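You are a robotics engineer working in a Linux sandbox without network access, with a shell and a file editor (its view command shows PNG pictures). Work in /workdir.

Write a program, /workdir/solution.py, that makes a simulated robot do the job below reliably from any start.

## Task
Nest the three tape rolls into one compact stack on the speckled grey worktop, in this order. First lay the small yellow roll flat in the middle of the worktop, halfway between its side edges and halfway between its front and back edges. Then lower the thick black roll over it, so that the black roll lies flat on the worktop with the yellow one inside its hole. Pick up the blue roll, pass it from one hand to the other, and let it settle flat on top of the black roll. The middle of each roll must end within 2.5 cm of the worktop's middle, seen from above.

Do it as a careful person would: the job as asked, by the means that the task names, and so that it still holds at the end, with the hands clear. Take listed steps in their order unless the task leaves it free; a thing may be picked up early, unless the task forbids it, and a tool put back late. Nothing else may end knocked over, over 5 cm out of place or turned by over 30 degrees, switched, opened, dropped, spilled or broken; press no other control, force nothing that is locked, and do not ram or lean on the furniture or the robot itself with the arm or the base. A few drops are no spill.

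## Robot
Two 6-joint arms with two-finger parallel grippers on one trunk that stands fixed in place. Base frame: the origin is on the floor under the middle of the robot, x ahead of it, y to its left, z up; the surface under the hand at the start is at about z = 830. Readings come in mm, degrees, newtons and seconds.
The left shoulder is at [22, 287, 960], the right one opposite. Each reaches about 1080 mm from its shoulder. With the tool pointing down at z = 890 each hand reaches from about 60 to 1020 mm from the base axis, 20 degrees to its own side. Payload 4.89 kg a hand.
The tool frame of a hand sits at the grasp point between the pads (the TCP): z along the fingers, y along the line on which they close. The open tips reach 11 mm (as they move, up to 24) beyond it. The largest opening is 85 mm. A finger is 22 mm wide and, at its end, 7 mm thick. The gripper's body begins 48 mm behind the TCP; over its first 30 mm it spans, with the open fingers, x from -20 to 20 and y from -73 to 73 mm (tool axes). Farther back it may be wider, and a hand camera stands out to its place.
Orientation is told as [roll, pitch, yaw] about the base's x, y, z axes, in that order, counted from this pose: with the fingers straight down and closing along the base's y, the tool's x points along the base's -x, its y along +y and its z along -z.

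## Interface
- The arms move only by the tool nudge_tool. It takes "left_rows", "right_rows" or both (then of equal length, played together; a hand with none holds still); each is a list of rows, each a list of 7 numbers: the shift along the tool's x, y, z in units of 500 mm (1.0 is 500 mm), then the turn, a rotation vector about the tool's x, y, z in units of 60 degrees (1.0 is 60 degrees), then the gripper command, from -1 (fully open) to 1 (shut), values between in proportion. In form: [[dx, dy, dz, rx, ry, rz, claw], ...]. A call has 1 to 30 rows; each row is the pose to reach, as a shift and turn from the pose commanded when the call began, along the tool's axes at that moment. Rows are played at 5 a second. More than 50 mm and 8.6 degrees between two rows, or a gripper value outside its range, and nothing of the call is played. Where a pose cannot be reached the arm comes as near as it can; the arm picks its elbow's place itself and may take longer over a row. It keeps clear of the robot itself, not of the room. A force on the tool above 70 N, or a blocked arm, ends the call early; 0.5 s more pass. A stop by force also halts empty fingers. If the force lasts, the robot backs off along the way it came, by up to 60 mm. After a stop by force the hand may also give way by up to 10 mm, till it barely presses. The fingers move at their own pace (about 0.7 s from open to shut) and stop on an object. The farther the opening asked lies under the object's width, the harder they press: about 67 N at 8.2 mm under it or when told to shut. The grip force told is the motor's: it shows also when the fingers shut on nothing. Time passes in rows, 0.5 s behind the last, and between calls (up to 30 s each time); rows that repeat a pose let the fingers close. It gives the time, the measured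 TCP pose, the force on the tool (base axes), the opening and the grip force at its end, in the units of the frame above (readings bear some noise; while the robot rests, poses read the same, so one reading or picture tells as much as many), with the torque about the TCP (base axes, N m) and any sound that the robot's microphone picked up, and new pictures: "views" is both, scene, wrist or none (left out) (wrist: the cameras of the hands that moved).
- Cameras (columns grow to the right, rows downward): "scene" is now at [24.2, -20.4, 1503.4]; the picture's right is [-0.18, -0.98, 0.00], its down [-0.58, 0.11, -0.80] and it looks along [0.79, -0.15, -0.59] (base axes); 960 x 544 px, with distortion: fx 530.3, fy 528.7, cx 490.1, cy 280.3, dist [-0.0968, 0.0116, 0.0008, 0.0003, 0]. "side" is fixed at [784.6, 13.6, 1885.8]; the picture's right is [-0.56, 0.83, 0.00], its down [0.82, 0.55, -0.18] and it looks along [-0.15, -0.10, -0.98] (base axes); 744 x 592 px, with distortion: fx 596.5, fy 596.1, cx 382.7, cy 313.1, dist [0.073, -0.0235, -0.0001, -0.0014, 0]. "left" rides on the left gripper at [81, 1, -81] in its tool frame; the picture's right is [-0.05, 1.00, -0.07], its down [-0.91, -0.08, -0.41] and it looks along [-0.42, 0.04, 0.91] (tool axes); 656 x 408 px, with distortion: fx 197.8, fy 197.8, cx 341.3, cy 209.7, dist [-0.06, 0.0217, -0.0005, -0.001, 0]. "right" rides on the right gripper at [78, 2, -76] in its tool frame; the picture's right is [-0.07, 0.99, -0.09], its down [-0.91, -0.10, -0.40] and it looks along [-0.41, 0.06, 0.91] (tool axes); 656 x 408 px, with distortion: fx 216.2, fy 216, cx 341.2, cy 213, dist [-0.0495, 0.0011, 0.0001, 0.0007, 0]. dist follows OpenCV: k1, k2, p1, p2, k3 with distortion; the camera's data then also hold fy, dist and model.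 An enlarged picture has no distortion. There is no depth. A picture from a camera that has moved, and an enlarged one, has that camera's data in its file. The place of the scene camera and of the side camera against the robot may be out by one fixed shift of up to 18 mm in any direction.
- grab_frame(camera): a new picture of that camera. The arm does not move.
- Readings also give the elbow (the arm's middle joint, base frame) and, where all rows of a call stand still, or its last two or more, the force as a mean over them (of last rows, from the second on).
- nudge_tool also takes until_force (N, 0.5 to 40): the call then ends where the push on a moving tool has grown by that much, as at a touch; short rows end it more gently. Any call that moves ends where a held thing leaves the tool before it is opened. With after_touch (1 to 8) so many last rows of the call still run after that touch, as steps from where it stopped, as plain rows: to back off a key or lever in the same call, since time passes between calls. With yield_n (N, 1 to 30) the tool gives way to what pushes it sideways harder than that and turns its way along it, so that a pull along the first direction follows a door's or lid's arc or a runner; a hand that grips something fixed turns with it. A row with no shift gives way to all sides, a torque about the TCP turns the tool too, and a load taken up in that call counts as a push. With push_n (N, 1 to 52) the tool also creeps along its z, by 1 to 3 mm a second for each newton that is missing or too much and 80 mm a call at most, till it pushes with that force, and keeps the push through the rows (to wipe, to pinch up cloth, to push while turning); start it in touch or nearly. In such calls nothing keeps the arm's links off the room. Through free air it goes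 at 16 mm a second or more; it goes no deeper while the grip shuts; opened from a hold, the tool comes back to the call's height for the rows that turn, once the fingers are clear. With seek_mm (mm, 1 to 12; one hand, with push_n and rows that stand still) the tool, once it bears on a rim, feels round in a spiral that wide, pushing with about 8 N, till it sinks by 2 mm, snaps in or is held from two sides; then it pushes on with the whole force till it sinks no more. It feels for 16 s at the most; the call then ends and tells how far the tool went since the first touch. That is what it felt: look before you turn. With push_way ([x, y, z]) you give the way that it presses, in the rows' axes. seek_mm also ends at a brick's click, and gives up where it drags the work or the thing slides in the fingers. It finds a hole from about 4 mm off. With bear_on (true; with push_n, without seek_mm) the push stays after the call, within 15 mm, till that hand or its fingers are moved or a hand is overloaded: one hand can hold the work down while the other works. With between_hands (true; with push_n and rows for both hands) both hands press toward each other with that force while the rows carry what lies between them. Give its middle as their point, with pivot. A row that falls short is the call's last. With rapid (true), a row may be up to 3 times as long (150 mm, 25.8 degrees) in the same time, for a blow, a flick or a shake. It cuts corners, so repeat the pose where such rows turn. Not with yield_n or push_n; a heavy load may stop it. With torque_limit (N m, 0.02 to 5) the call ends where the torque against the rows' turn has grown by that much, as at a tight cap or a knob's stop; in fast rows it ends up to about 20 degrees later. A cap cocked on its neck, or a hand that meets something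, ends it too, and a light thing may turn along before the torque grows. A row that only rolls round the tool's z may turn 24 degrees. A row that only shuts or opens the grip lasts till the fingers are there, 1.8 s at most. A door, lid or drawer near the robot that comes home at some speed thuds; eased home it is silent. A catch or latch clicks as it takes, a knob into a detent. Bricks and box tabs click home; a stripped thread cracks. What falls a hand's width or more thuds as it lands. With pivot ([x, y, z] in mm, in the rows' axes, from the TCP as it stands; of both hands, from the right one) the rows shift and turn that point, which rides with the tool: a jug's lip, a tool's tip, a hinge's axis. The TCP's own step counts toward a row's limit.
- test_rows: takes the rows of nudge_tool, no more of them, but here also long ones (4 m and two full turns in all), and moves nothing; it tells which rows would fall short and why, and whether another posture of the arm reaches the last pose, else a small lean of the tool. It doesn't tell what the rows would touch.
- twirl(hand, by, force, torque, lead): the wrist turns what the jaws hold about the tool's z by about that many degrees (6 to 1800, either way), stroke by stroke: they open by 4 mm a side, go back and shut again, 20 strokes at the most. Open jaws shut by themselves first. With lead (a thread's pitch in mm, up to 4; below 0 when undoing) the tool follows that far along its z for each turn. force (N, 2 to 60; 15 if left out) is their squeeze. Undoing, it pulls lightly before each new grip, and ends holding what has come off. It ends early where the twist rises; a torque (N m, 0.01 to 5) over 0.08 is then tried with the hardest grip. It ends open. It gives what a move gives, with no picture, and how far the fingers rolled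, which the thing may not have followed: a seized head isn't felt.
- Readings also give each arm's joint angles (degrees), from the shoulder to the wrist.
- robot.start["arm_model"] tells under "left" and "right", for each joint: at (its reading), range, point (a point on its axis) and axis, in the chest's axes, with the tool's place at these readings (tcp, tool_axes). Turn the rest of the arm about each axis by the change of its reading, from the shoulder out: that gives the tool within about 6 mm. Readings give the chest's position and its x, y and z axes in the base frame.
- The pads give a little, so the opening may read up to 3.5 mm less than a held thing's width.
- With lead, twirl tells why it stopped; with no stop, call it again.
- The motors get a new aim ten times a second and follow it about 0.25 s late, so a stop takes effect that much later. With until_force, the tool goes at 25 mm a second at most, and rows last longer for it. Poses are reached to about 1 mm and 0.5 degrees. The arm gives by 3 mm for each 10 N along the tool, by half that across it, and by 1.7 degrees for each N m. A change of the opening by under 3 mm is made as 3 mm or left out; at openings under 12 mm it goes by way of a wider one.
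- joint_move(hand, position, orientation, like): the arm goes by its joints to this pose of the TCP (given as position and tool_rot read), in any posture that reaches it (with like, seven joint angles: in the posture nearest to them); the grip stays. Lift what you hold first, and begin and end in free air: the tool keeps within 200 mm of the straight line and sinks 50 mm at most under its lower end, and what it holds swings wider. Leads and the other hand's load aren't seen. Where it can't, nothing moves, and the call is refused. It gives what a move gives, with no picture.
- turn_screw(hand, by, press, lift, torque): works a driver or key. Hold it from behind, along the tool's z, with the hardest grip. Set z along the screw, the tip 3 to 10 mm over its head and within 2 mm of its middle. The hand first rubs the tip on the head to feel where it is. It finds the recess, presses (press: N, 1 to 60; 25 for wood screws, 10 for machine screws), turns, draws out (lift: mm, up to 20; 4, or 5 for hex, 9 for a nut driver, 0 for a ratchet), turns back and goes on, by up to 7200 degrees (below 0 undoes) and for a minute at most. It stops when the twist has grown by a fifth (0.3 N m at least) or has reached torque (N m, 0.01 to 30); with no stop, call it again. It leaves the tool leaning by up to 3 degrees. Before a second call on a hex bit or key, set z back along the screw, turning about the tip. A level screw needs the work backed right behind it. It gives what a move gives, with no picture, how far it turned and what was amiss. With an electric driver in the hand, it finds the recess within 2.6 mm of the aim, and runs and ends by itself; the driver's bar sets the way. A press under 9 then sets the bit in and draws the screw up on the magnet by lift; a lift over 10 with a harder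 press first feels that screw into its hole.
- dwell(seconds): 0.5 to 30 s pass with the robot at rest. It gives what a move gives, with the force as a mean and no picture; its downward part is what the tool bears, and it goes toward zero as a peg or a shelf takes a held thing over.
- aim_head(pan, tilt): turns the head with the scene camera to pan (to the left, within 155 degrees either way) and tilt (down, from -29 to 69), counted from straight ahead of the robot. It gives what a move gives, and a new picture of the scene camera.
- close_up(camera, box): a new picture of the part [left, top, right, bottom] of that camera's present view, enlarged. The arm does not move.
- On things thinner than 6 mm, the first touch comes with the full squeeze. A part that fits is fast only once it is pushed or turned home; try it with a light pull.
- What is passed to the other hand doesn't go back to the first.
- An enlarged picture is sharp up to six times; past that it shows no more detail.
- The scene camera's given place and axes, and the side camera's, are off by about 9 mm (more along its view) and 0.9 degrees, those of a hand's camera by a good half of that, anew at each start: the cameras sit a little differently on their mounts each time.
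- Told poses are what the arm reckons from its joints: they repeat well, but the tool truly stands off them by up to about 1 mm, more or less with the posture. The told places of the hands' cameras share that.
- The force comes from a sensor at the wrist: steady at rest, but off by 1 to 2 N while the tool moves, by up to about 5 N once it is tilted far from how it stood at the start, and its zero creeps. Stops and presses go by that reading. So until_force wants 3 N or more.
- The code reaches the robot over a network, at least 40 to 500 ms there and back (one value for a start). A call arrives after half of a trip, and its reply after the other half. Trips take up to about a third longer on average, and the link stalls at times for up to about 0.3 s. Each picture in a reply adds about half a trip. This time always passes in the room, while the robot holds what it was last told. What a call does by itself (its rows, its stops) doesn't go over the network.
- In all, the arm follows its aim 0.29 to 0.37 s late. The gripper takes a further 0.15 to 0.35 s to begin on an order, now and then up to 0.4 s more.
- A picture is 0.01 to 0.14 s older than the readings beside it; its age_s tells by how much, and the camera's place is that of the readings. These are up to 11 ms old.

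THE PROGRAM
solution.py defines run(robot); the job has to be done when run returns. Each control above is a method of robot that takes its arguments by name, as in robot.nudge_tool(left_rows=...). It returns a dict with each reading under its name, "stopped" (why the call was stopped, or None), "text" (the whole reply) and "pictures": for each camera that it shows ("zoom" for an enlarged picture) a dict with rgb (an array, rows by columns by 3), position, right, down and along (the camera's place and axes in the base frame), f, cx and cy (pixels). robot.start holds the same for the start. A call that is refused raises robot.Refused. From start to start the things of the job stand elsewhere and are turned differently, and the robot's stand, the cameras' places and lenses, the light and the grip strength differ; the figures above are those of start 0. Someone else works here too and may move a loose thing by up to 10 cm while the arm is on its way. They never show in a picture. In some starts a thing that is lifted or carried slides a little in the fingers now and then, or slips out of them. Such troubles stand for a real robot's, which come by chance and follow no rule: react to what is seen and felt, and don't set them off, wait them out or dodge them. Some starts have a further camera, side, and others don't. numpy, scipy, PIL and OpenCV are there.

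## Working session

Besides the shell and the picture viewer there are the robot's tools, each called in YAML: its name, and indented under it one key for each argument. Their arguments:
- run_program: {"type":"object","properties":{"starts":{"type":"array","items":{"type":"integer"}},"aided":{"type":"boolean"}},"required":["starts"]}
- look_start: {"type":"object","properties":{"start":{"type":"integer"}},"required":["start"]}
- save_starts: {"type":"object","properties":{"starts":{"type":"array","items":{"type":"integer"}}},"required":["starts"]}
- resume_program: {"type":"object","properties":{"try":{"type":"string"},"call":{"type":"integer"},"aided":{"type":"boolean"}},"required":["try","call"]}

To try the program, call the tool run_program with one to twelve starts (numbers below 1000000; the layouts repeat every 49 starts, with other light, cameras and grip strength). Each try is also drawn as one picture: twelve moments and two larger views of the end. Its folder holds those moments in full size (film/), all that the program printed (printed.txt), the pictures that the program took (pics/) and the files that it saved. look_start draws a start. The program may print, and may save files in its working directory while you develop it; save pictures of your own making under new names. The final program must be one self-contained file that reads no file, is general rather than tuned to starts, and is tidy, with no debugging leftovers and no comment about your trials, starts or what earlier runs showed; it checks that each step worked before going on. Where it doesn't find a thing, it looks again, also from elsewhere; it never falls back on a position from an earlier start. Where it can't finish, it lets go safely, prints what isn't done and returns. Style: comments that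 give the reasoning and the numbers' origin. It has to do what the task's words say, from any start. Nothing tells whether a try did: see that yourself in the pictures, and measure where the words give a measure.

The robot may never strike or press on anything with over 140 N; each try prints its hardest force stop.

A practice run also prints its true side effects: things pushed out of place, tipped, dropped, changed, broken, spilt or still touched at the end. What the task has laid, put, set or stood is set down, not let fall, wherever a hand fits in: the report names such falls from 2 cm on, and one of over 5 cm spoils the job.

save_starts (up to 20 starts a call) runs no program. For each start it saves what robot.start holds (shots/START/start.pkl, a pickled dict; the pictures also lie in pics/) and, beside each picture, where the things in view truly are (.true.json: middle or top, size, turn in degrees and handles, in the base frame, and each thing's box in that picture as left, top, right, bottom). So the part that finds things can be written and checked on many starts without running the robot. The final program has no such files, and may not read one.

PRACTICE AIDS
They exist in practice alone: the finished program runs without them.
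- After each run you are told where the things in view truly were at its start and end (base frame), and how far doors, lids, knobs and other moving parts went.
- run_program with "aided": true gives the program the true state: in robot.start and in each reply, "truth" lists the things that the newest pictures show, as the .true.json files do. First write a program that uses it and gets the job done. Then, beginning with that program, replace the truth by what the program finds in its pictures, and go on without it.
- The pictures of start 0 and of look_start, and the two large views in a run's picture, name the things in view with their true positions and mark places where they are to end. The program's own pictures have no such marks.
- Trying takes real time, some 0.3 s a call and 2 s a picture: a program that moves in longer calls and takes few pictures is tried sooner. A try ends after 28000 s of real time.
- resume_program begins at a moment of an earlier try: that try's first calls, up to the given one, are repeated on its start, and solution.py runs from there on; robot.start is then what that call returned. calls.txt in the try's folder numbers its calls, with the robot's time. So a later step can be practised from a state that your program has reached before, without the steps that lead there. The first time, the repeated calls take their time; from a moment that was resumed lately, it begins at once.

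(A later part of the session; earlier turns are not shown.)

```bash
cd /workdir/dev; cat src/70_job.py
```

```text
# ------------------------------------------------------------------- the job

class Job:
    """Looks at the worktop, does the first step that is still open, and looks again. So a
    roll that has slipped or been moved is simply found and fetched once more."""

    ROUNDS = 16             # the three steps, the last look, and room for mishaps
    FREE_STRIDE = 40.0      # mm a row: 200 mm/s with an empty hand,
    LOADED_STRIDE = 22.0    # 110 mm/s with a roll
    # How near the middle each roll has to be. The task allows 25 mm, of which 5 are kept
    # for the error of the survey; the lower rolls keep more, as the next is laid on them.
    ALLOWED = {"yellow": 15.0, "black": 18.0, "blue": 20.0}

    def __init__(self, robot):
        self.robot = robot
        self.body = Body(robot)
        self.calibration = self.worktop = self.plan = None
        # The hands start well above everything, so that height is free to move in.
        self.free_height = max(self.body.tool(hand).place[2] for hand in HANDS)
        self.giver = None        # the hand that first had the blue roll
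        self.passed = False      # whether it has handed it on
        self.open_steps = ["yellow", "black", "blue"]

    # ---- moving

    def move(self, hand, stations, stride=None):
        """Follow the stations. A stop or a lost load is a setback."""
        stride = stride or (self.LOADED_STRIDE if self.holding(hand) else self.FREE_STRIDE)
        stopped = self.body.play({hand: poses_along(hand, stations, stride, eased=True)})
        self.check_holds()
        if stopped:
            raise Setback("the %s hand was %s" % (hand, stopped))

    def go(self, hand, goal, stride=None):
        self.move(hand, [self.body.tool(hand), goal], stride)

    def travel(self, hand, goal):
        self.move(hand, self.plan.route(hand, goal))

    def trim(self, hand, goal):
        """Work off the millimetre or so by which a longer move may miss its pose."""
        for _ in range(2):
            self.body.settle()
            if np.linalg.norm(self.body.tool(hand).place - goal.place) < 0.6:
                break
            self.go(hand, goal, 5.0)

    def feel(self, hand, goal, stride):
        """Move toward the goal till something is touched; gives how far short it ended.
        The force reading wanders by 2 N, so 5 N is the lightest touch that is sure."""
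        self.body.play({hand: poses_along(hand, [self.body.tool(hand), goal], stride)},
                       until_force=5.0)
        self.check_holds()
        return float(np.linalg.norm(self.body.tool(hand).place - goal.place))

    def rise(self, hand, height):
        self.go(hand, self.body.tool(hand).shifted(height * UP), 12.0)

    def park(self, hands=HANDS):
        """Take the hands back in front of their shoulders, out of the head's view."""
        for hand in hands:
            place = [400.0, self.body.arms[hand].shoulder[1] - 35.0, self.free_height]
            pose = Pose(place, attitude(60.0 * INWARD[hand], 0.0))
            if np.linalg.norm(self.body.tool(hand).place - pose.place) > 15.0:
                (self.travel if self.plan else self.go)(hand, pose)

    # ---- seeing

    def view(self, camera, points=None):
        view = self.body.close_up(camera, points)
        if self.calibration:
            view = self.calibration.apply(view)
        view = view.without(self.body.shapes(camera))
        view.open = cv2.erode(view.open, np.ones((7, 7), np.uint8))
        return view

    def view_of(self, camera, roll, margin=22.0):
        return self.view(camera, roll.outline(margin))

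    def finder(self, view, colour):
        rolls = self.plan.lying() + [self.plan.held(hand) for hand in self.plan.holds]
        return RollFinder(view, colour, self.worktop, rolls)

    def overview(self):
        corners = self.worktop.corners(25.0)
        return self.view("scene", np.vstack([corners, corners + 60.0 * UP]))

    def frame_worktop(self):
        """An enlarged head picture that the speckled top fills, and the top's outline in it."""
        # First all that the arms can reach, from a hand's length below them downward.
        reach = np.array([[430.0, 0.0, 0.0], [900.0, 650.0, 0.0], [900.0, -650.0, 0.0],
                          [1450.0, 0.0, 0.0]])
        reach = np.vstack([reach + (self.free_height - depth) * UP for depth in (200.0, 400.0)])
        for pan in (-5.0, -30.0, 20.0):
            self.body.aim_head(pan, 38.0)
            view = self.view("scene", reach @ turn(np.radians(pan) * UP).T)
            outline = speckled_region(view)
            if outline is not None:
                outline = outline.mean(0) + 1.12 * (outline - outline.mean(0))
                view = self.view("scene", view.pose.place + 1000.0 * view.rays(outline))
                outline = speckled_region(view)
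            if outline is not None:
                return view, outline
        raise Setback("the speckled worktop is not in view")

    def within_reach(self, hand, pose):
        """The pose, drawn toward the shoulder till the arm takes it with ease."""
        arm = self.body.arms[hand]
        for _ in range(20):
            if arm.solve(pose, 30.0) is not None:
                return pose
            pose = pose.shifted(20.0 * toward(bearing(arm.shoulder - pose.place)))
        raise Setback("the %s arm has no posture for looking at the worktop" % hand)

    def survey(self):
        """Calibrate the cameras on the worktop's pattern, and measure the worktop."""
        self.calibration = None
        self.park()
        overview, outline = self.frame_worktop()
        self.calibration = calibration = Calibration(overview)

        def rough_middle(z):
            (x, y), _, _ = cv2.minAreaRect(overview.on_level(outline, z)[:, :2].astype(np.float32))
            return np.array([x, y, z])

        def look_from(hand, place, heading, lean):
            self.go(hand, self.within_reach(
                hand, Pose(place, attitude(INWARD[hand] * heading, lean))))
            return calibration.add(self.view(hand))

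        # Till the height is known, the hand stays as high as it started.
        ahead = toward(bearing(rough_middle(self.free_height - 300.0)))
        if not any(look_from("right", distance * ahead + self.free_height * UP, 50.0, 30.0)
                   for distance in (700.0, 800.0, 600.0)):
            raise Setback("the worktop's pattern can't be made out from the hand")
        # Turning shows a camera's sideways error, leaning its error in height. Each entry:
        # ahead of the middle, toward the hand's own side, above the top, heading, lean.
        stations = ((-150, 60, 190, 110, 25), (-130, 30, 180, 55, 5),
                    (-200, 90, 165, 45, 55), (-30, 20, 200, 50, 40))
        for hand in ("right", "left"):
            for forward, aside, height, heading, lean in stations:
                offset = [forward, -INWARD[hand] * aside, height]
                look_from(hand, rough_middle(calibration.z) + offset, heading, lean)
            self.park([hand])
        if min(map(calibration.count, HANDS)) < 3:
            raise Setback("too few hand views show the worktop's pattern")
        worktop = Worktop(calibration, rough_middle(calibration.z))
        if worktop.filled < 0.5 or worktop.spilled > 0.03:
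            raise Setback("the worktop's edges don't make a rectangle")
        self.worktop, self.plan = worktop, Planner(self.body, worktop)
        print("worktop: middle %s, size %s" % (worktop.middle.round(1), (2 * worktop.half).round()))

    def peer(self, point):
        """A hand's view from as straight above the point as an arm can get."""
        hand = min(HANDS, key=lambda hand: apart(point, self.body.arms[hand].shoulder))
        self.park([other(hand)])
        self.body.opening[hand] = FULL_OPENING
        axes = attitude(self.plan.headings(hand, point)[1], 35.0)
        place = at_height(point - axes @ self.body.mounts[hand].place, self.worktop.z + 185.0)
        self.travel(hand, self.within_reach(hand, Pose(place, axes)))
        return self.view(hand, at_height(point, self.worktop.z) + 150.0 * toward(
            np.arange(0.0, 360.0, 30.0)))

    def spot(self, view, colour):
        """Look for one roll in a view and note where it lies; tells whether it was seen."""
        finder, roll = self.finder(view, colour), self.plan.rolls.get(colour)
        if roll:
            roll = finder.anywhere(roll)
        else:
            # At first sight it is measured, in a picture that it fills.
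            roll = finder.flat(Roll(colour, np.zeros(3), Roll.USUAL[colour]), finder.UNSIZED)
            if roll:
                finder = self.finder(self.view_of(view.camera, roll), colour)
                roll = finder.best([roll], finder.UNSIZED) or roll
        if roll:
            self.plan.rolls[colour] = roll
        return roll is not None

    def look(self):
        """Find all three rolls anew: from the head, and what is hidden there from above."""
        self.park()
        overview = self.overview()
        missing = ["blue", "black", "yellow"]
        # Twice, as one roll may only be made out once it is known what covers it.
        for _ in range(2):
            missing = [colour for colour in missing if not self.spot(overview, colour)]
        rolls = self.plan.rolls
        self.plan.clutter = self.worktop.clutter(overview, rolls.values())
        if not missing:
            return
        points = [rolls[colour].top for colour in missing + list(rolls) if colour in rolls]
        points += [self.worktop.middle, *(self.worktop.middle + self.worktop.corners(0.0)) / 2]
        for i, point in enumerate(points):
            if missing and all(apart(point, earlier) > 40.0 for earlier in points[:i]):
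                view = self.peer(point)
                missing = [colour for colour in missing if not self.spot(view, colour)]
        self.plan.clutter = self.worktop.clutter(overview, rolls.values())
        self.park()
        if missing:
            raise Setback("the %s roll is not to be seen on the worktop" % " and the ".join(missing))

    # ---- holding

    def holding(self, hand):
        return self.plan is not None and hand in self.plan.holds

    def check_holds(self):
        """Fingers that have closed by a further 7 mm have nothing between them any more."""
        lost = [hand for hand in filter(self.holding, HANDS)
                if self.body.gap(hand) < self.plan.holds[hand].gap - 7.0]
        colours = [self.plan.holds.pop(hand).roll.colour for hand in lost]
        if lost:
            raise Setback("the %s roll slipped from the %s hand" % (colours[0], lost[0]))

    def measure_hold(self, hand):
        """See how the roll sits in the fingers; gives how far that is from what was thought."""
        self.body.settle()
        view = self.view_of(hand, self.plan.held(hand))
        self.check_holds()
        expected, tool = self.plan.held(hand), self.body.tool(hand)
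        roll = self.finder(view, expected.colour).gripped(expected, tool)
        if roll is None:
            raise Setback("the %s roll can't be made out in the hand" % expected.colour)
        self.plan.holds[hand] = Hold(roll, tool, self.body.gap(hand))
        return roll.offset(expected)

    def shut_on(self, hand, roll, grip):
        """Shut the fingers, and check by their opening that the roll is between them."""
        self.body.set_opening(hand, grip.closing)
        # The pads give by up to 3.5 mm.
        if not -7.0 < self.body.gap(hand) - grip.gap < 5.0:
            self.body.set_opening(hand, grip.opening)
            raise Setback("the %s hand did not get hold of the %s roll" % (hand, roll.colour))
        self.plan.holds[hand] = Hold(roll, self.body.tool(hand), self.body.gap(hand))

    def let_go(self, hand):
        """Open by 9 mm a side, which frees the roll and keeps off what is round it."""
        hold = self.plan.holds.pop(hand)
        self.plan.rolls[hold.roll.colour] = hold.roll.moved(self.body.tool(hand))
        self.body.set_opening(hand, hold.gap + 18.0)
        if self.body.gap(hand) < self.body.opening[hand] - 4.0:
            self.body.set_opening(hand, hold.gap + 18.0)

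    # ---- the steps

    def pick(self, colour, picking):
        """Pick a roll up as planned, aiming by the hand's own camera."""
        _, hand, grip, heading = picking
        roll = self.plan.rolls[colour]
        self.body.opening[hand] = grip.opening
        self.travel(hand, grip.pose(roll, heading).shifted(Planner.HOVER * UP))
        roll = self.sight(hand, colour)
        pose = grip.pose(roll, heading)
        way_out = roll.axis if roll.tilt < 5.0 else -pose.axes[:, 2]
        mouth = pose.shifted((grip.depth + 8.0) * way_out / (way_out @ roll.axis))
        self.go(hand, mouth, 12.0)
        self.trim(hand, mouth)
        if self.feel(hand, pose, 4.0) > 3.0:
            raise Setback("the fingers met something on the way to the %s roll" % colour)
        if self.sight(hand, colour).offset(roll) > 4.0:
            raise Setback("the %s roll has shifted under the hand" % colour)
        self.shut_on(hand, roll, grip)
        if colour == "blue" and self.giver is None:
            self.giver = hand
        self.rise(hand, Planner.HOVER - 3.0)
        self.measure_hold(hand)

    def sight(self, hand, colour):
        """Measure a lying roll with the hand's camera; it must be about where it was."""
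        roll = self.plan.rolls[colour]
        roll = self.finder(self.view_of(hand, roll), colour).confirm(roll)
        if roll is None:
            raise Setback("the %s roll is no longer where it was" % colour)
        self.plan.rolls[colour] = roll
        return roll

    def laying_pose(self, hand, foot):
        laying = self.plan.laying(hand, self.plan.holds[hand], foot)
        if laying is None:
            raise Setback("as the %s hand holds its roll, it can't lay it there" % hand)
        return laying[1]

    def aim_at(self, hand, colour, foot, hover):
        """Stop short of the roll that the held one is to go on, where the camera sees it
        past the held one, and measure it; gives `foot` moved onto its axis."""
        pose = self.laying_pose(hand, foot)
        heading, points = pose.angles()[0], self.plan.outline(hand)
        options = []
        for swerve, rise in itertools.product((0.0, -30.0, 30.0), (0.0, 15.0, 40.0)):
            short = pose.shifted((hover + rise) * UP - 100.0 * toward(heading + swerve))
            if self.plan.strain(hand, [short]) is not None:
                cost = self.plan.crowding(short.carry(points)) + abs(swerve) / 30 + rise / 8
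                options.append((cost, short))
        if options:
            self.travel(hand, cheapest(options)[1])
        self.measure_hold(hand)
        base = self.sight(hand, colour)
        if apart(base.top, self.worktop.middle) > self.ALLOWED[colour]:
            raise Setback("the %s roll is no longer in the middle" % colour)
        return at_height(base.top, foot[2])

    def lay(self, hand, foot, hover):
        """Bring the held roll level to `hover` mm above `foot`, lower it till it bears, and
        let go. It may have slid on the way, so it is measured again before it goes down."""
        heading = self.laying_pose(hand, foot).angles()[0]
        for _ in range(5):
            self.travel(hand, self.plan.holds[hand].pose(foot, heading).shifted(hover * UP))
            if self.measure_hold(hand) > 2.0:
                heading = self.laying_pose(hand, foot).angles()[0]
                continue
            pose = self.plan.holds[hand].pose(foot, heading)
            self.trim(hand, pose.shifted(hover * UP))
            # Slowly over the last millimetres, as a stop takes 0.3 s to act.
            if self.feel(hand, pose.shifted(5.0 * UP), 3.0) < 2.0:
                self.feel(hand, pose.shifted(-4.0 * UP), 1.0)
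            if self.body.tool(hand).place[2] - pose.place[2] < 3.0:
                roll = self.plan.held(hand)
                self.let_go(hand)
                self.plan.rolls[roll.colour] = roll.lying(at_height(roll.middle, foot[2]))
                self.rise(hand, Planner.HOVER)
                return
            self.go(hand, pose.shifted(hover * UP), 8.0)
        raise Setback("the %s roll does not come down flat" % self.plan.held(hand).colour)

    def hands_for(self, colour):
        """The blue roll stays with the hand that had it first till it is passed on, and
        then never goes back to that hand."""
        if colour != "blue" or self.giver is None:
            return HANDS
        return (other(self.giver),) if self.passed else (self.giver,)

    def fetching(self, colour, foot):
        return cheapest(self.plan.picking(hand, self.plan.rolls[colour], foot)
                        for hand in self.hands_for(colour))

    def put_aside(self, hand, near):
        """Lay what the hand holds on the nearest bare spot that it can."""
        hold = self.plan.holds[hand]
        for margin in (35.0, 10.0):
            for foot in itertools.islice(self.plan.free_spots(hold.roll, near, margin), 60):
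                if self.plan.laying(hand, hold, foot):
                    return self.lay(hand, foot, 35.0)
        raise Setback("there is no bare spot for the %s roll" % hold.roll.colour)

    def bring_near(self, colour):
        """Move a roll that is in the way, or out of reach of the hand that needs it, to the
        robot's side of the worktop, where both hands get at it."""
        picking = self.fetching(colour, None)
        if picking is None:
            raise Setback("no hand can get at the %s roll" % colour)
        self.pick(colour, picking)
        self.put_aside(picking[1], self.worktop.middle - 200.0 * toward(0.0))

    def stack(self, colour):
        """Bring one roll to its place in the stack."""
        rolls = self.plan.rolls
        base = {"yellow": None, "black": "yellow", "blue": "black"}[colour]
        foot = self.worktop.middle if base is None else rolls[base].top
        hover = 14.0
        if colour == "black":
            foot, hover = at_height(foot, self.worktop.z), hover + rolls["yellow"].height
        if colour == "blue" and not self.passed:
            picking = self.giving(foot)
        else:
            picking = self.fetching(colour, foot)
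        if picking is None:
            return self.bring_near(colour)
        hand = picking[1]
        self.pick(colour, picking)
        if colour == "blue" and not self.passed:
            hand = self.pass_over(hand, foot)
        if base:
            foot = self.aim_at(hand, base, foot, hover)
        self.lay(hand, foot, hover)

    def giving(self, foot):
        """How to pick the blue roll up so that the other hand can lay it at `foot`."""
        roll, options = self.plan.rolls["blue"], []
        for giver in self.hands_for("blue"):
            picking = self.plan.picking(giver, roll, liked_lean=30.0)
            taking = cheapest(self.plan.takings(other(giver), roll, foot))
            if picking and taking:
                options.append((picking[0] + taking[0], *picking[1:]))
        return cheapest(options)

    def pass_over(self, giver, foot):
        """Pass the blue roll on in the air; the giver opens only once the taker holds it."""
        taker = other(giver)
        giving, grip, heading = self.plan.meeting(giver, foot)
        self.travel(giver, giving)
        if self.measure_hold(giver) > 5.0:
            giving, grip, heading = self.plan.meeting(giver, foot)
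            self.travel(giver, giving)
            self.measure_hold(giver)

        def taking(back):
            pose = grip.pose(self.plan.held(giver), heading)
            return pose.shifted(-back * pose.axes[:, 2])

        self.body.opening[taker] = grip.opening
        self.travel(taker, taking(100.0))
        self.go(taker, taking(40.0), 15.0)
        # By the taker's own camera, so that the two arms' errors don't add up.
        view = self.view_of(taker, self.plan.held(giver))
        self.check_holds()
        roll = self.finder(view, "blue").gripped(self.plan.held(giver), self.body.tool(giver))
        if roll:
            self.plan.holds[giver] = Hold(roll, self.body.tool(giver), self.body.gap(giver))
        else:
            self.measure_hold(giver)
        self.trim(taker, taking(35.0))
        if self.feel(taker, taking(0.0), 4.0) > 3.0:
            raise Setback("the %s hand met something on the way to the blue roll" % taker)
        self.shut_on(taker, self.plan.held(giver), grip)
        self.passed = True
        self.let_go(giver)
        self.back_off(giver)
        self.park([giver])
        self.measure_hold(taker)
        return taker

    def back_off(self, hand):
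        tool = self.body.tool(hand)
        self.go(hand, tool.shifted(-100.0 * tool.axes[:, 2]), 15.0)

    # ---- judging

    def in_place(self, colour):
        """Whether that roll lies as it should, given that those before it do."""
        roll, black, yellow = (self.plan.rolls[c] for c in (colour, "black", "yellow"))
        level = black.top[2] if colour == "blue" else self.worktop.z
        if colour == "black" and apart(roll.top, yellow.top) > roll.hole - yellow.radius + 3.0:
            return False
        return (roll.tilt < 4.0 and abs(roll.lowest - level) < 5.0
                and apart(roll.top, self.worktop.middle) < self.ALLOWED[colour])

    def in_the_way(self, colour):
        """A later roll that lies on or round this one, or where this one is to go."""
        roll = self.plan.rolls[colour]
        for later in reversed(self.open_steps[1:]):
            later = self.plan.rolls[later]
            touching = later.radius + roll.radius
            covers = apart(later.top, roll.top) < touching - 3.0 and later.top[2] > roll.top[2]
            if covers or apart(later.top, self.worktop.middle) < touching + 5.0:
                return later.colour
        return None

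    def recover(self):
        """After a setback: get the empty hands out of things, and set down what is held."""
        if self.plan is None:
            return
        self.body.settle()
        for hand in sorted(HANDS, key=self.holding):
            if self.holding(hand):
                self.put_aside(hand, self.plan.held(hand).top)
            elif self.body.tool(hand).place[2] < self.worktop.z + 130.0:
                self.back_off(hand)
            self.park([hand])

    def run(self):
        troubled = False
        for _ in range(self.ROUNDS):
            try:
                if troubled:
                    self.recover()
                troubled = False
                if self.plan is None:
                    self.survey()
                self.look()
                self.open_steps = list(itertools.dropwhile(self.in_place, self.ALLOWED))
                if not self.open_steps:
                    break
                obstacle = self.in_the_way(self.open_steps[0])
                if obstacle:
                    self.bring_near(obstacle)
                else:
                    self.stack(self.open_steps[0])
            except (Setback, self.robot.Refused) as setback:
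                print("setback:", setback)
                troubled = True
        if self.open_steps:
            print("not done: the %s roll" % ", the ".join(self.open_steps))
        else:
            print("done; off the middle by", ", ".join(
                "%.0f mm (%s)" % (apart(roll.top, self.worktop.middle), roll.colour)
                for roll in self.plan.rolls.values()))


def run(robot):
    Job(robot).run()
```

```bash
cd /workdir/dev; cat src/60_plan.py src/50_body.py
```

```text
# ------------------------------------------------------------------ planning

class Grip:
    """One way to hold a roll. The small roll is taken across its diameter (side 0); the
    others are wider than the jaws and are pinched by the wall on one side (1 or -1).
    Much of the worktop is out of an upright hand's reach, so the fingers lean away from
    the shoulder. They lean about the line on which they close: the pads stay on the wall."""

    SINK = 6.0   # the pads' patch of contact is centred about this far below the rim

    def __init__(self, roll, side, lean, depth):
        self.side, self.lean, self.depth = side, lean, depth
        sin, cos = abs(np.sin(np.radians(lean))), np.cos(np.radians(lean))
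        if side:
            # The flat inner pad bridges a chord of the hole, so the wall seems thicker.
            width = 2 * FINGER_HALF_WIDTH
            chord = (width + max(depth - width * sin, 0.0) * sin) / cos
            self.gap = roll.radius - np.sqrt(max(roll.hole ** 2 - chord ** 2 / 4, 0.0))
        else:
            self.gap = 2 * roll.radius
        self.opening = min(self.gap + 22.0, FULL_OPENING)
        # The full squeeze comes at 8.2 mm under the width.
        self.closing = 0.0 if side else self.gap - 14.0
        self.across = side * (roll.radius - self.gap / 2)
        # `depth` is how far below the rim the tip's lower (rounded) corner ends up.
        self.along = (depth - self.SINK - 10.0 * sin) / cos - tip_length(self.gap)

    def pose(self, roll, heading):
        axes = attitude(heading, self.lean)
        return roll.pose @ Pose(axes @ [0.0, self.across, self.along] - self.SINK * UP, axes)


class Hold:
    """A roll in a hand: where it sits in the tool frame, and the opening it was taken at."""

    def __init__(self, roll, tool, gap):
        self.roll, self.gap = roll.moved(tool.inverse()), gap

    def pose(self, foot, heading):
        """The tool's pose that has the roll level with its lower face at `foot`."""
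        level = Pose(np.zeros(3), turn_onto(FINGERS_DOWN @ self.roll.axis, UP) @ FINGERS_DOWN)
        axes = turn(np.radians(heading - level.angles()[0]) * UP) @ level.axes
        return Pose(foot + self.roll.height * UP - axes @ self.roll.top, axes)


def cheapest(options):
    """The option with the least cost (its first entry), or None."""
    return min(filter(None, options), key=lambda option: option[0], default=None)


class Planner:
    """Chooses grips, poses and ways that are in reach and keep clear of everything."""

    TOUCHING = 100.0                       # the cost of a pose that would touch something
    LEANS = range(10, 51, 5)               # past 50 the finger's linkage meets the rim
    SWINGS = (3, 12, 25, 40, 55, 70, 90)   # headings, inward of the line from the shoulder
    HOVER = 45.0                           # how far above a grip or a lay-down a hand waits
    PASSING_HEIGHT = 45.0                  # of the roll's lower face as it changes hands

    def __init__(self, body, worktop):
        self.body, self.worktop = body, worktop
        self.rolls = {}      # by colour: where each roll last lay
        self.holds = {}      # by hand
        self.clutter = None

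    def lying(self):
        held = [hold.roll.colour for hold in self.holds.values()]
        return [roll for roll in self.rolls.values() if roll.colour not in held]

    def held(self, hand):
        return self.holds[hand].roll.moved(self.body.tool(hand))

    def crowding(self, points, but=None):
        """What it costs to have these points where they are: 0 with room to spare, up to 10
        as a gap closes, TOUCHING once it has. The roll of colour `but` doesn't count."""
        gaps = [(roll.distances(points).min(), 15.0) for roll in self.lying() if roll.colour != but]
        gaps.append((points[:, 2].min() - self.worktop.z, 2.0))
        # The room's walls rise just behind the far edges.
        gaps.append((50.0 - self.worktop.beyond(points).max(), 40.0))
        if self.clutter is not None:
            gaps += zip(self.clutter.distances(points), (15.0, 45.0))
        return sum(self.TOUCHING if gap < 0.5 else 10.0 * max(1 - gap / wanted, 0.0) ** 2
                   for gap, wanted in gaps)

    def strain(self, hand, poses, least_bend=14.0):
        """What these poses cost the arm, or None if it can't safely take one of them."""
        arm, cost = self.body.arms[hand], 0.0
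        for pose in poses:
            angles = arm.solve(pose, least_bend)
            if angles is None:
                return None
            wrist = arm.links(angles)[1:].reshape(-1, 3)
            # The wrist stays over the height of a roll, or of a thing on a shelf alongside,
            # and it doesn't stand out far past the edges that have walls behind them.
            overhang = self.worktop.beyond(wrist).max() + arm.LINK_RADIUS
            if wrist[:, 2].min() - arm.LINK_RADIUS < self.worktop.z + 70.0 or overhang > 55.0:
                return None
            cost = max(cost, (max(35.0 - angles[arm.ELBOW], 0.0) / 12) ** 2
                       + (max(overhang - 15.0, 0.0) / 12) ** 2)
        return cost

    def best_pose(self, hand, poses, points, colour):
        """(cost, pose, index) of the least crowded pose that the arm can take and rise from."""
        costs = [self.crowding(pose.carry(points), colour) + 0.1 * i / len(poses)
                 for i, pose in enumerate(poses)]
        best = None
        for i in np.argsort(costs):
            if costs[i] >= (best[0] if best else self.TOUCHING):
                break
            strain = self.strain(hand, [poses[i].shifted(self.HOVER * UP), poses[i]])
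            if strain is not None:
                best = cheapest([best, (costs[i] + strain, poses[i], i)])
        return best

    def headings(self, hand, point):
        straight = bearing(point - self.body.arms[hand].shoulder)
        return [straight + INWARD[hand] * swing for swing in self.SWINGS]

    def swept(self, hand, shut, opened):
        """Points on the hand both shut on a roll and opened round it."""
        return np.vstack([self.body.skin(hand, shut), self.body.skin(hand, opened)])

    def grips(self, roll, leans):
        # The tips end 4 mm short of the roll's lower face; in the black roll's hole they
        # end 7 mm short of the yellow roll that will be under them.
        depth = roll.height - 4.0
        if roll.colour == "black":
            depth = roll.height - self.rolls["yellow"].height - 7.0
        sides = (0,) if 2 * roll.radius < FULL_OPENING - 8.0 else (1, -1)
        return [Grip(roll, side, lean, depth) for side in sides for lean in leans]

    def laying(self, hand, hold, foot):
        """(cost, pose, index) for laying what is held down at `foot`, or None."""
        poses = [hold.pose(foot, heading) for heading in self.headings(hand, foot)]
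        points = self.swept(hand, hold.gap, min(hold.gap + 18.0, FULL_OPENING))
        return self.best_pose(hand, poses, points, hold.roll.colour)

    def picking(self, hand, roll, foot=None, liked_lean=20.0):
        """(cost, hand, grip, heading) of the best way for that hand to pick the roll up
        such that it can then lay it down at `foot`, or None."""
        leans, headings = self.LEANS, self.headings(hand, roll.top)
        if roll.tilt > 5.0:
            leans, headings = range(-45, 46, 15), np.arange(0.0, 360.0, 20.0)
        best = None
        for grip in sorted(self.grips(roll, leans), key=lambda g: abs(g.lean - liked_lean)):
            cost = ((grip.lean - liked_lean) / 12) ** 2
            if best and cost >= best[0]:
                break
            poses = [grip.pose(roll, heading) for heading in headings]
            pick = self.best_pose(hand, poses, self.swept(hand, grip.gap, grip.opening),
                                  roll.colour)
            if pick is None:
                continue
            lay = (0.0,) if foot is None else self.laying(
                hand, Hold(roll, pick[1], grip.gap), foot)
            if lay:
                best = cheapest([best, (cost + pick[0] + lay[0], hand, grip, headings[pick[2]])])
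        return best

    def takings(self, taker, roll, foot):
        """(cost, grip) for each grip with which the taking hand can lay the roll at `foot`.
        It leans by 25 degrees or more, to have its body well off the giving hand."""
        options = []
        for grip in self.grips(roll, range(25, 51, 5)):
            lay = self.laying(taker, Hold(roll, grip.pose(roll, 0.0), grip.gap), foot)
            if lay:
                options.append((lay[0] + ((grip.lean - 30.0) / 12) ** 2, grip))
        return options

    def free_spots(self, roll, near, margin):
        """Feet on the worktop, nearest first, where the roll has that much room all round
        and leaves the middle free for the stack and a finger beside it."""
        steps = np.arange(-400.0, 401.0, 25.0)
        feet = self.worktop.middle + box(steps, steps, (0.0,))
        feet = feet[self.worktop.inside(feet) > roll.radius + margin]
        stack = self.rolls["black"].radius + 25.0
        for foot in sorted(feet, key=lambda foot: apart(foot, near)):
            disc = np.vstack([foot + 10.0 * UP + radius * toward(np.arange(0.0, 360.0, 10.0))
                              for radius in np.linspace(10.0, roll.radius + margin, 6)])
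            if (apart(foot, self.worktop.middle) > stack + roll.radius
                    and self.crowding(disc, roll.colour) < self.TOUCHING):
                yield foot

    def meeting(self, giver, foot):
        """The giving hand's pose for passing its roll on, and the taking hand's grip and
        heading. The hands pinch opposite walls and lean apart, like the blades of a
        propeller. The roll stays level and low over bare worktop, in case it slips."""
        taker, hold = other(giver), self.holds[giver]
        model = hold.roll.lying(np.zeros(3))
        giving_hand = cKDTree(hold.pose(np.zeros(3), 0.0).carry(
            self.swept(giver, hold.gap, hold.gap + 18.0)))
        options = []
        for cost, grip in self.takings(taker, model, foot):
            points = self.swept(taker, grip.gap, grip.opening)
            for spread in (140.0, 160.0, 180.0, 200.0):
                pose = grip.pose(model, INWARD[taker] * spread)
                room = giving_hand.query(pose.carry(points))[0].min()
                if room > 10.0:
                    options.append((cost + (max(28.0 - room, 0.0) / 6) ** 2, grip, spread))
        options.sort(key=lambda option: option[0])
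        for margin in (45.0, 10.0):
            spots = itertools.islice(self.free_spots(model, self.held(giver).top, margin), 40)
            for (_, grip, spread), spot, skew in itertools.product(
                    options[:4], spots, (0.0, -20.0, 20.0)):
                spot = spot + self.PASSING_HEIGHT * UP
                heading = INWARD[taker] * spread / 2 + skew
                giving = hold.pose(spot, INWARD[giver] * spread / 2 + skew)
                taking = grip.pose(model.lying(spot), heading)
                if all(self.can_back_off(hand, pose)
                       for hand, pose in ((giver, giving), (taker, taking))):
                    return giving, grip, heading
        raise Setback("there is no room to pass the blue roll over")

    def can_back_off(self, hand, pose):
        poses = [pose, pose.shifted(-100.0 * pose.axes[:, 2])]
        return (self.crowding(pose.carry(self.body.skin(hand, 45.0))) < 3.0
                and self.strain(hand, poses, 25.0) is not None)

    def outline(self, hand):
        """Points on the hand and on what it holds, in the tool frame."""
        if hand in self.holds:
            hold = self.holds[hand]
            return np.vstack([self.body.skin(hand, hold.gap), hold.roll.skin()])
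        return self.swept(hand, self.body.gap(hand), self.body.opening[hand])

    def route(self, hand, goal):
        """Stations from the hand's pose to the goal: straight, round or over things. A load
        is kept low and over the worktop, so that a slip does no harm."""
        start, points, loaded = self.body.tool(hand), self.outline(hand), hand in self.holds
        level = max(start.place[2], goal.place[2])
        straight = poses_along(hand, [start, goal], 5.0)
        halfway = straight[(len(straight) - 1) // 2]
        sideways = unit(np.cross(UP, goal.place - start.place))
        ways = [(0.0, [start, goal])]
        for rise, swerve in itertools.product((0, 15, 30, 60, 100, 150), (0, -60, 60, -120, 120)):
            stations = [Pose(at_height(pose.place, level + rise), pose.axes)
                        for pose in (start, halfway.shifted(swerve * sideways), goal)]
            if not (loaded and swerve and self.worktop.inside(stations[1].place) < 90.0):
                effort = 0.5 + abs(swerve) / 60 + rise / (8 if loaded else 60)
                ways.append((effort, [start, *stations, goal]))
        # Near its ends a way can't be roomier than they are.
        ends = max(self.crowding(pose.carry(points)) for pose in (start, goal))
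        best = None
        for effort, stations in sorted(ways, key=lambda way: way[0]):
            if best and effort >= best[0]:
                break
            worst = max(self.crowding(pose.carry(points))
                        for pose in poses_along(hand, stations, 10.0))
            cost = effort + 2 * max(worst - ends, 0.0)
            if (worst < max(self.TOUCHING, ends + 10.0) and not (best and cost >= best[0])
                    and self.strain(hand, poses_along(hand, stations, 40.0), 6.0) is not None):
                best = cost, stations
        if best is None:
            raise Setback("the %s hand has no free way to %s" % (hand, goal.place.round()))
        return best[1]


def poses_along(hand, stations, stride, eased=False):
    """Poses from the first station through the others, at most `stride` mm and 7.5 degrees
    apart (a row may turn by 8.6). Eased, they set off and arrive in shorter steps."""
    rows = np.array([np.r_[pose.place, pose.angles()] for pose in stations])
    # Headings are counted so that the camera swings round by the robot's middle, which
    # keeps the wrist's last joint off its end.
    rows[:, 3] = 120 * INWARD[hand] + wrap(rows[:, 3] - 120 * INWARD[hand])
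    legs = np.diff(rows, axis=0)
    steps = np.maximum(np.linalg.norm(legs[:, :3], axis=1) / stride,
                       (np.hypot(legs[:, 3], legs[:, 4]) + np.abs(legs[:, 5])) / 7.5)
    marks = np.r_[0.0, np.cumsum(steps + 1e-6)]
    count = int(np.ceil(marks[-1])) + (2 if eased else 0)
    pace = np.ones(count)
    if eased:
        pace = np.minimum(1.0, (np.minimum(np.arange(count), np.arange(count)[::-1]) + 1) / 3)
    reached = np.cumsum(pace) / pace.sum() * marks[-1]
    rows = np.column_stack([np.interp(reached, marks, column) for column in rows.T])
    return [Pose(row[:3], attitude(*row[3:])) for row in rows]


class Body:
    """The robot's controls, in terms of poses in the base frame."""

    def __init__(self, robot):
        self.robot = robot
        self.readings = robot.start
        self.arms = {hand: Arm(robot.start, hand) for hand in HANDS}
        self.opening = {hand: FULL_OPENING for hand in HANDS}
        self.plain = {camera: View(camera, robot.start["pictures"][camera])
                      for camera in HANDS + ("scene",)}
        self.mounts = {hand: self.tool(hand).inverse() @ self.plain[hand].told for hand in HANDS}
        self.skins = {}

    def tool(self, hand):
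        return tool_pose(self.readings, hand)

    def gap(self, hand):
        return self.readings[hand + "_finger_gap"]

    def skin(self, hand, gap):
        """Points on the hand in its tool frame, at that opening."""
        key = hand, round(gap)
        if key not in self.skins:
            self.skins[key] = skin(hand_bodies(round(gap), self.mounts[hand].place))
        return self.skins[key]

    def shapes(self, camera):
        """The convex bodies of the robot that can get into that camera's view."""
        ball = 1.15 * Arm.LINK_RADIUS * unit(box(*[(-1, 0, 1)] * 3))
        bodies = []
        for hand, arm in self.arms.items():
            lens = None if hand == camera else self.mounts[hand].place
            bodies += map(self.tool(hand).carry, hand_bodies(self.gap(hand), lens))
            if hand != camera:
                angles = np.array(self.readings[hand + "_joint angles"])[arm.joints]
                bodies += [np.vstack([a + ball, b + ball]) for a, b in arm.links(angles)]
        return bodies

    def play(self, paths, **options):
        """Take the hands through their lists of poses; gives the reason of a stop, if any."""
        count = max(len(poses) for poses in paths.values())
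        # 22 rows turn by under 180 degrees, so each row's rotation vector is unambiguous.
        for chunk in np.array_split(np.arange(count), int(np.ceil(count / 22))):
            rows = {}
            for hand, poses in paths.items():
                here, claw = self.tool(hand).inverse(), 1 - 2 * self.opening[hand] / FULL_OPENING
                steps = [here @ poses[min(i, len(poses) - 1)] for i in chunk]
                rows[hand + "_rows"] = [
                    np.r_[step.place / 500, np.degrees(turn_vector(step.axes)) / 60, claw].tolist()
                    for step in steps]
            self.readings = self.robot.nudge_tool(**rows, **options)
            if self.readings["stopped"]:
                return self.readings["stopped"]
        return None

    def settle(self):
        self.readings = self.robot.dwell(seconds=0.5)

    def set_opening(self, hand, opening):
        """Open or shut the fingers on the spot; 4 rows cover their delay and their way."""
        self.opening[hand] = float(np.clip(opening, 0.0, FULL_OPENING))
        self.play({hand: [self.tool(hand)] * 4})

    def aim_head(self, pan, tilt):
        self.readings = self.robot.aim_head(pan=pan, tilt=tilt)
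        self.plain["scene"] = View("scene", self.readings["pictures"]["scene"])

    def close_up(self, camera, points=None):
        """An enlarged picture that takes in the points. Without points, of the middle of
        the view, where a hand's camera looks out past the fingers."""
        plain = self.plain[camera]
        if camera in HANDS:
            # A picture is a little older than its readings, so the arm must be at rest.
            self.settle()
            plain.pose = self.tool(camera) @ self.mounts[camera]
        if points is None:
            low, high = plain.size * [0.17, 0.02], plain.size * [0.83, 0.69]
        else:
            pixels = plain.project(points)
            low = np.clip(pixels.min(0), 0, plain.size - 60)
            high = np.clip(pixels.max(0), low + 60, plain.size)
        reply = self.robot.close_up(camera=camera, box=[int(v) for v in (*low, *high)])
        return View(camera, reply["pictures"]["zoom"])
```

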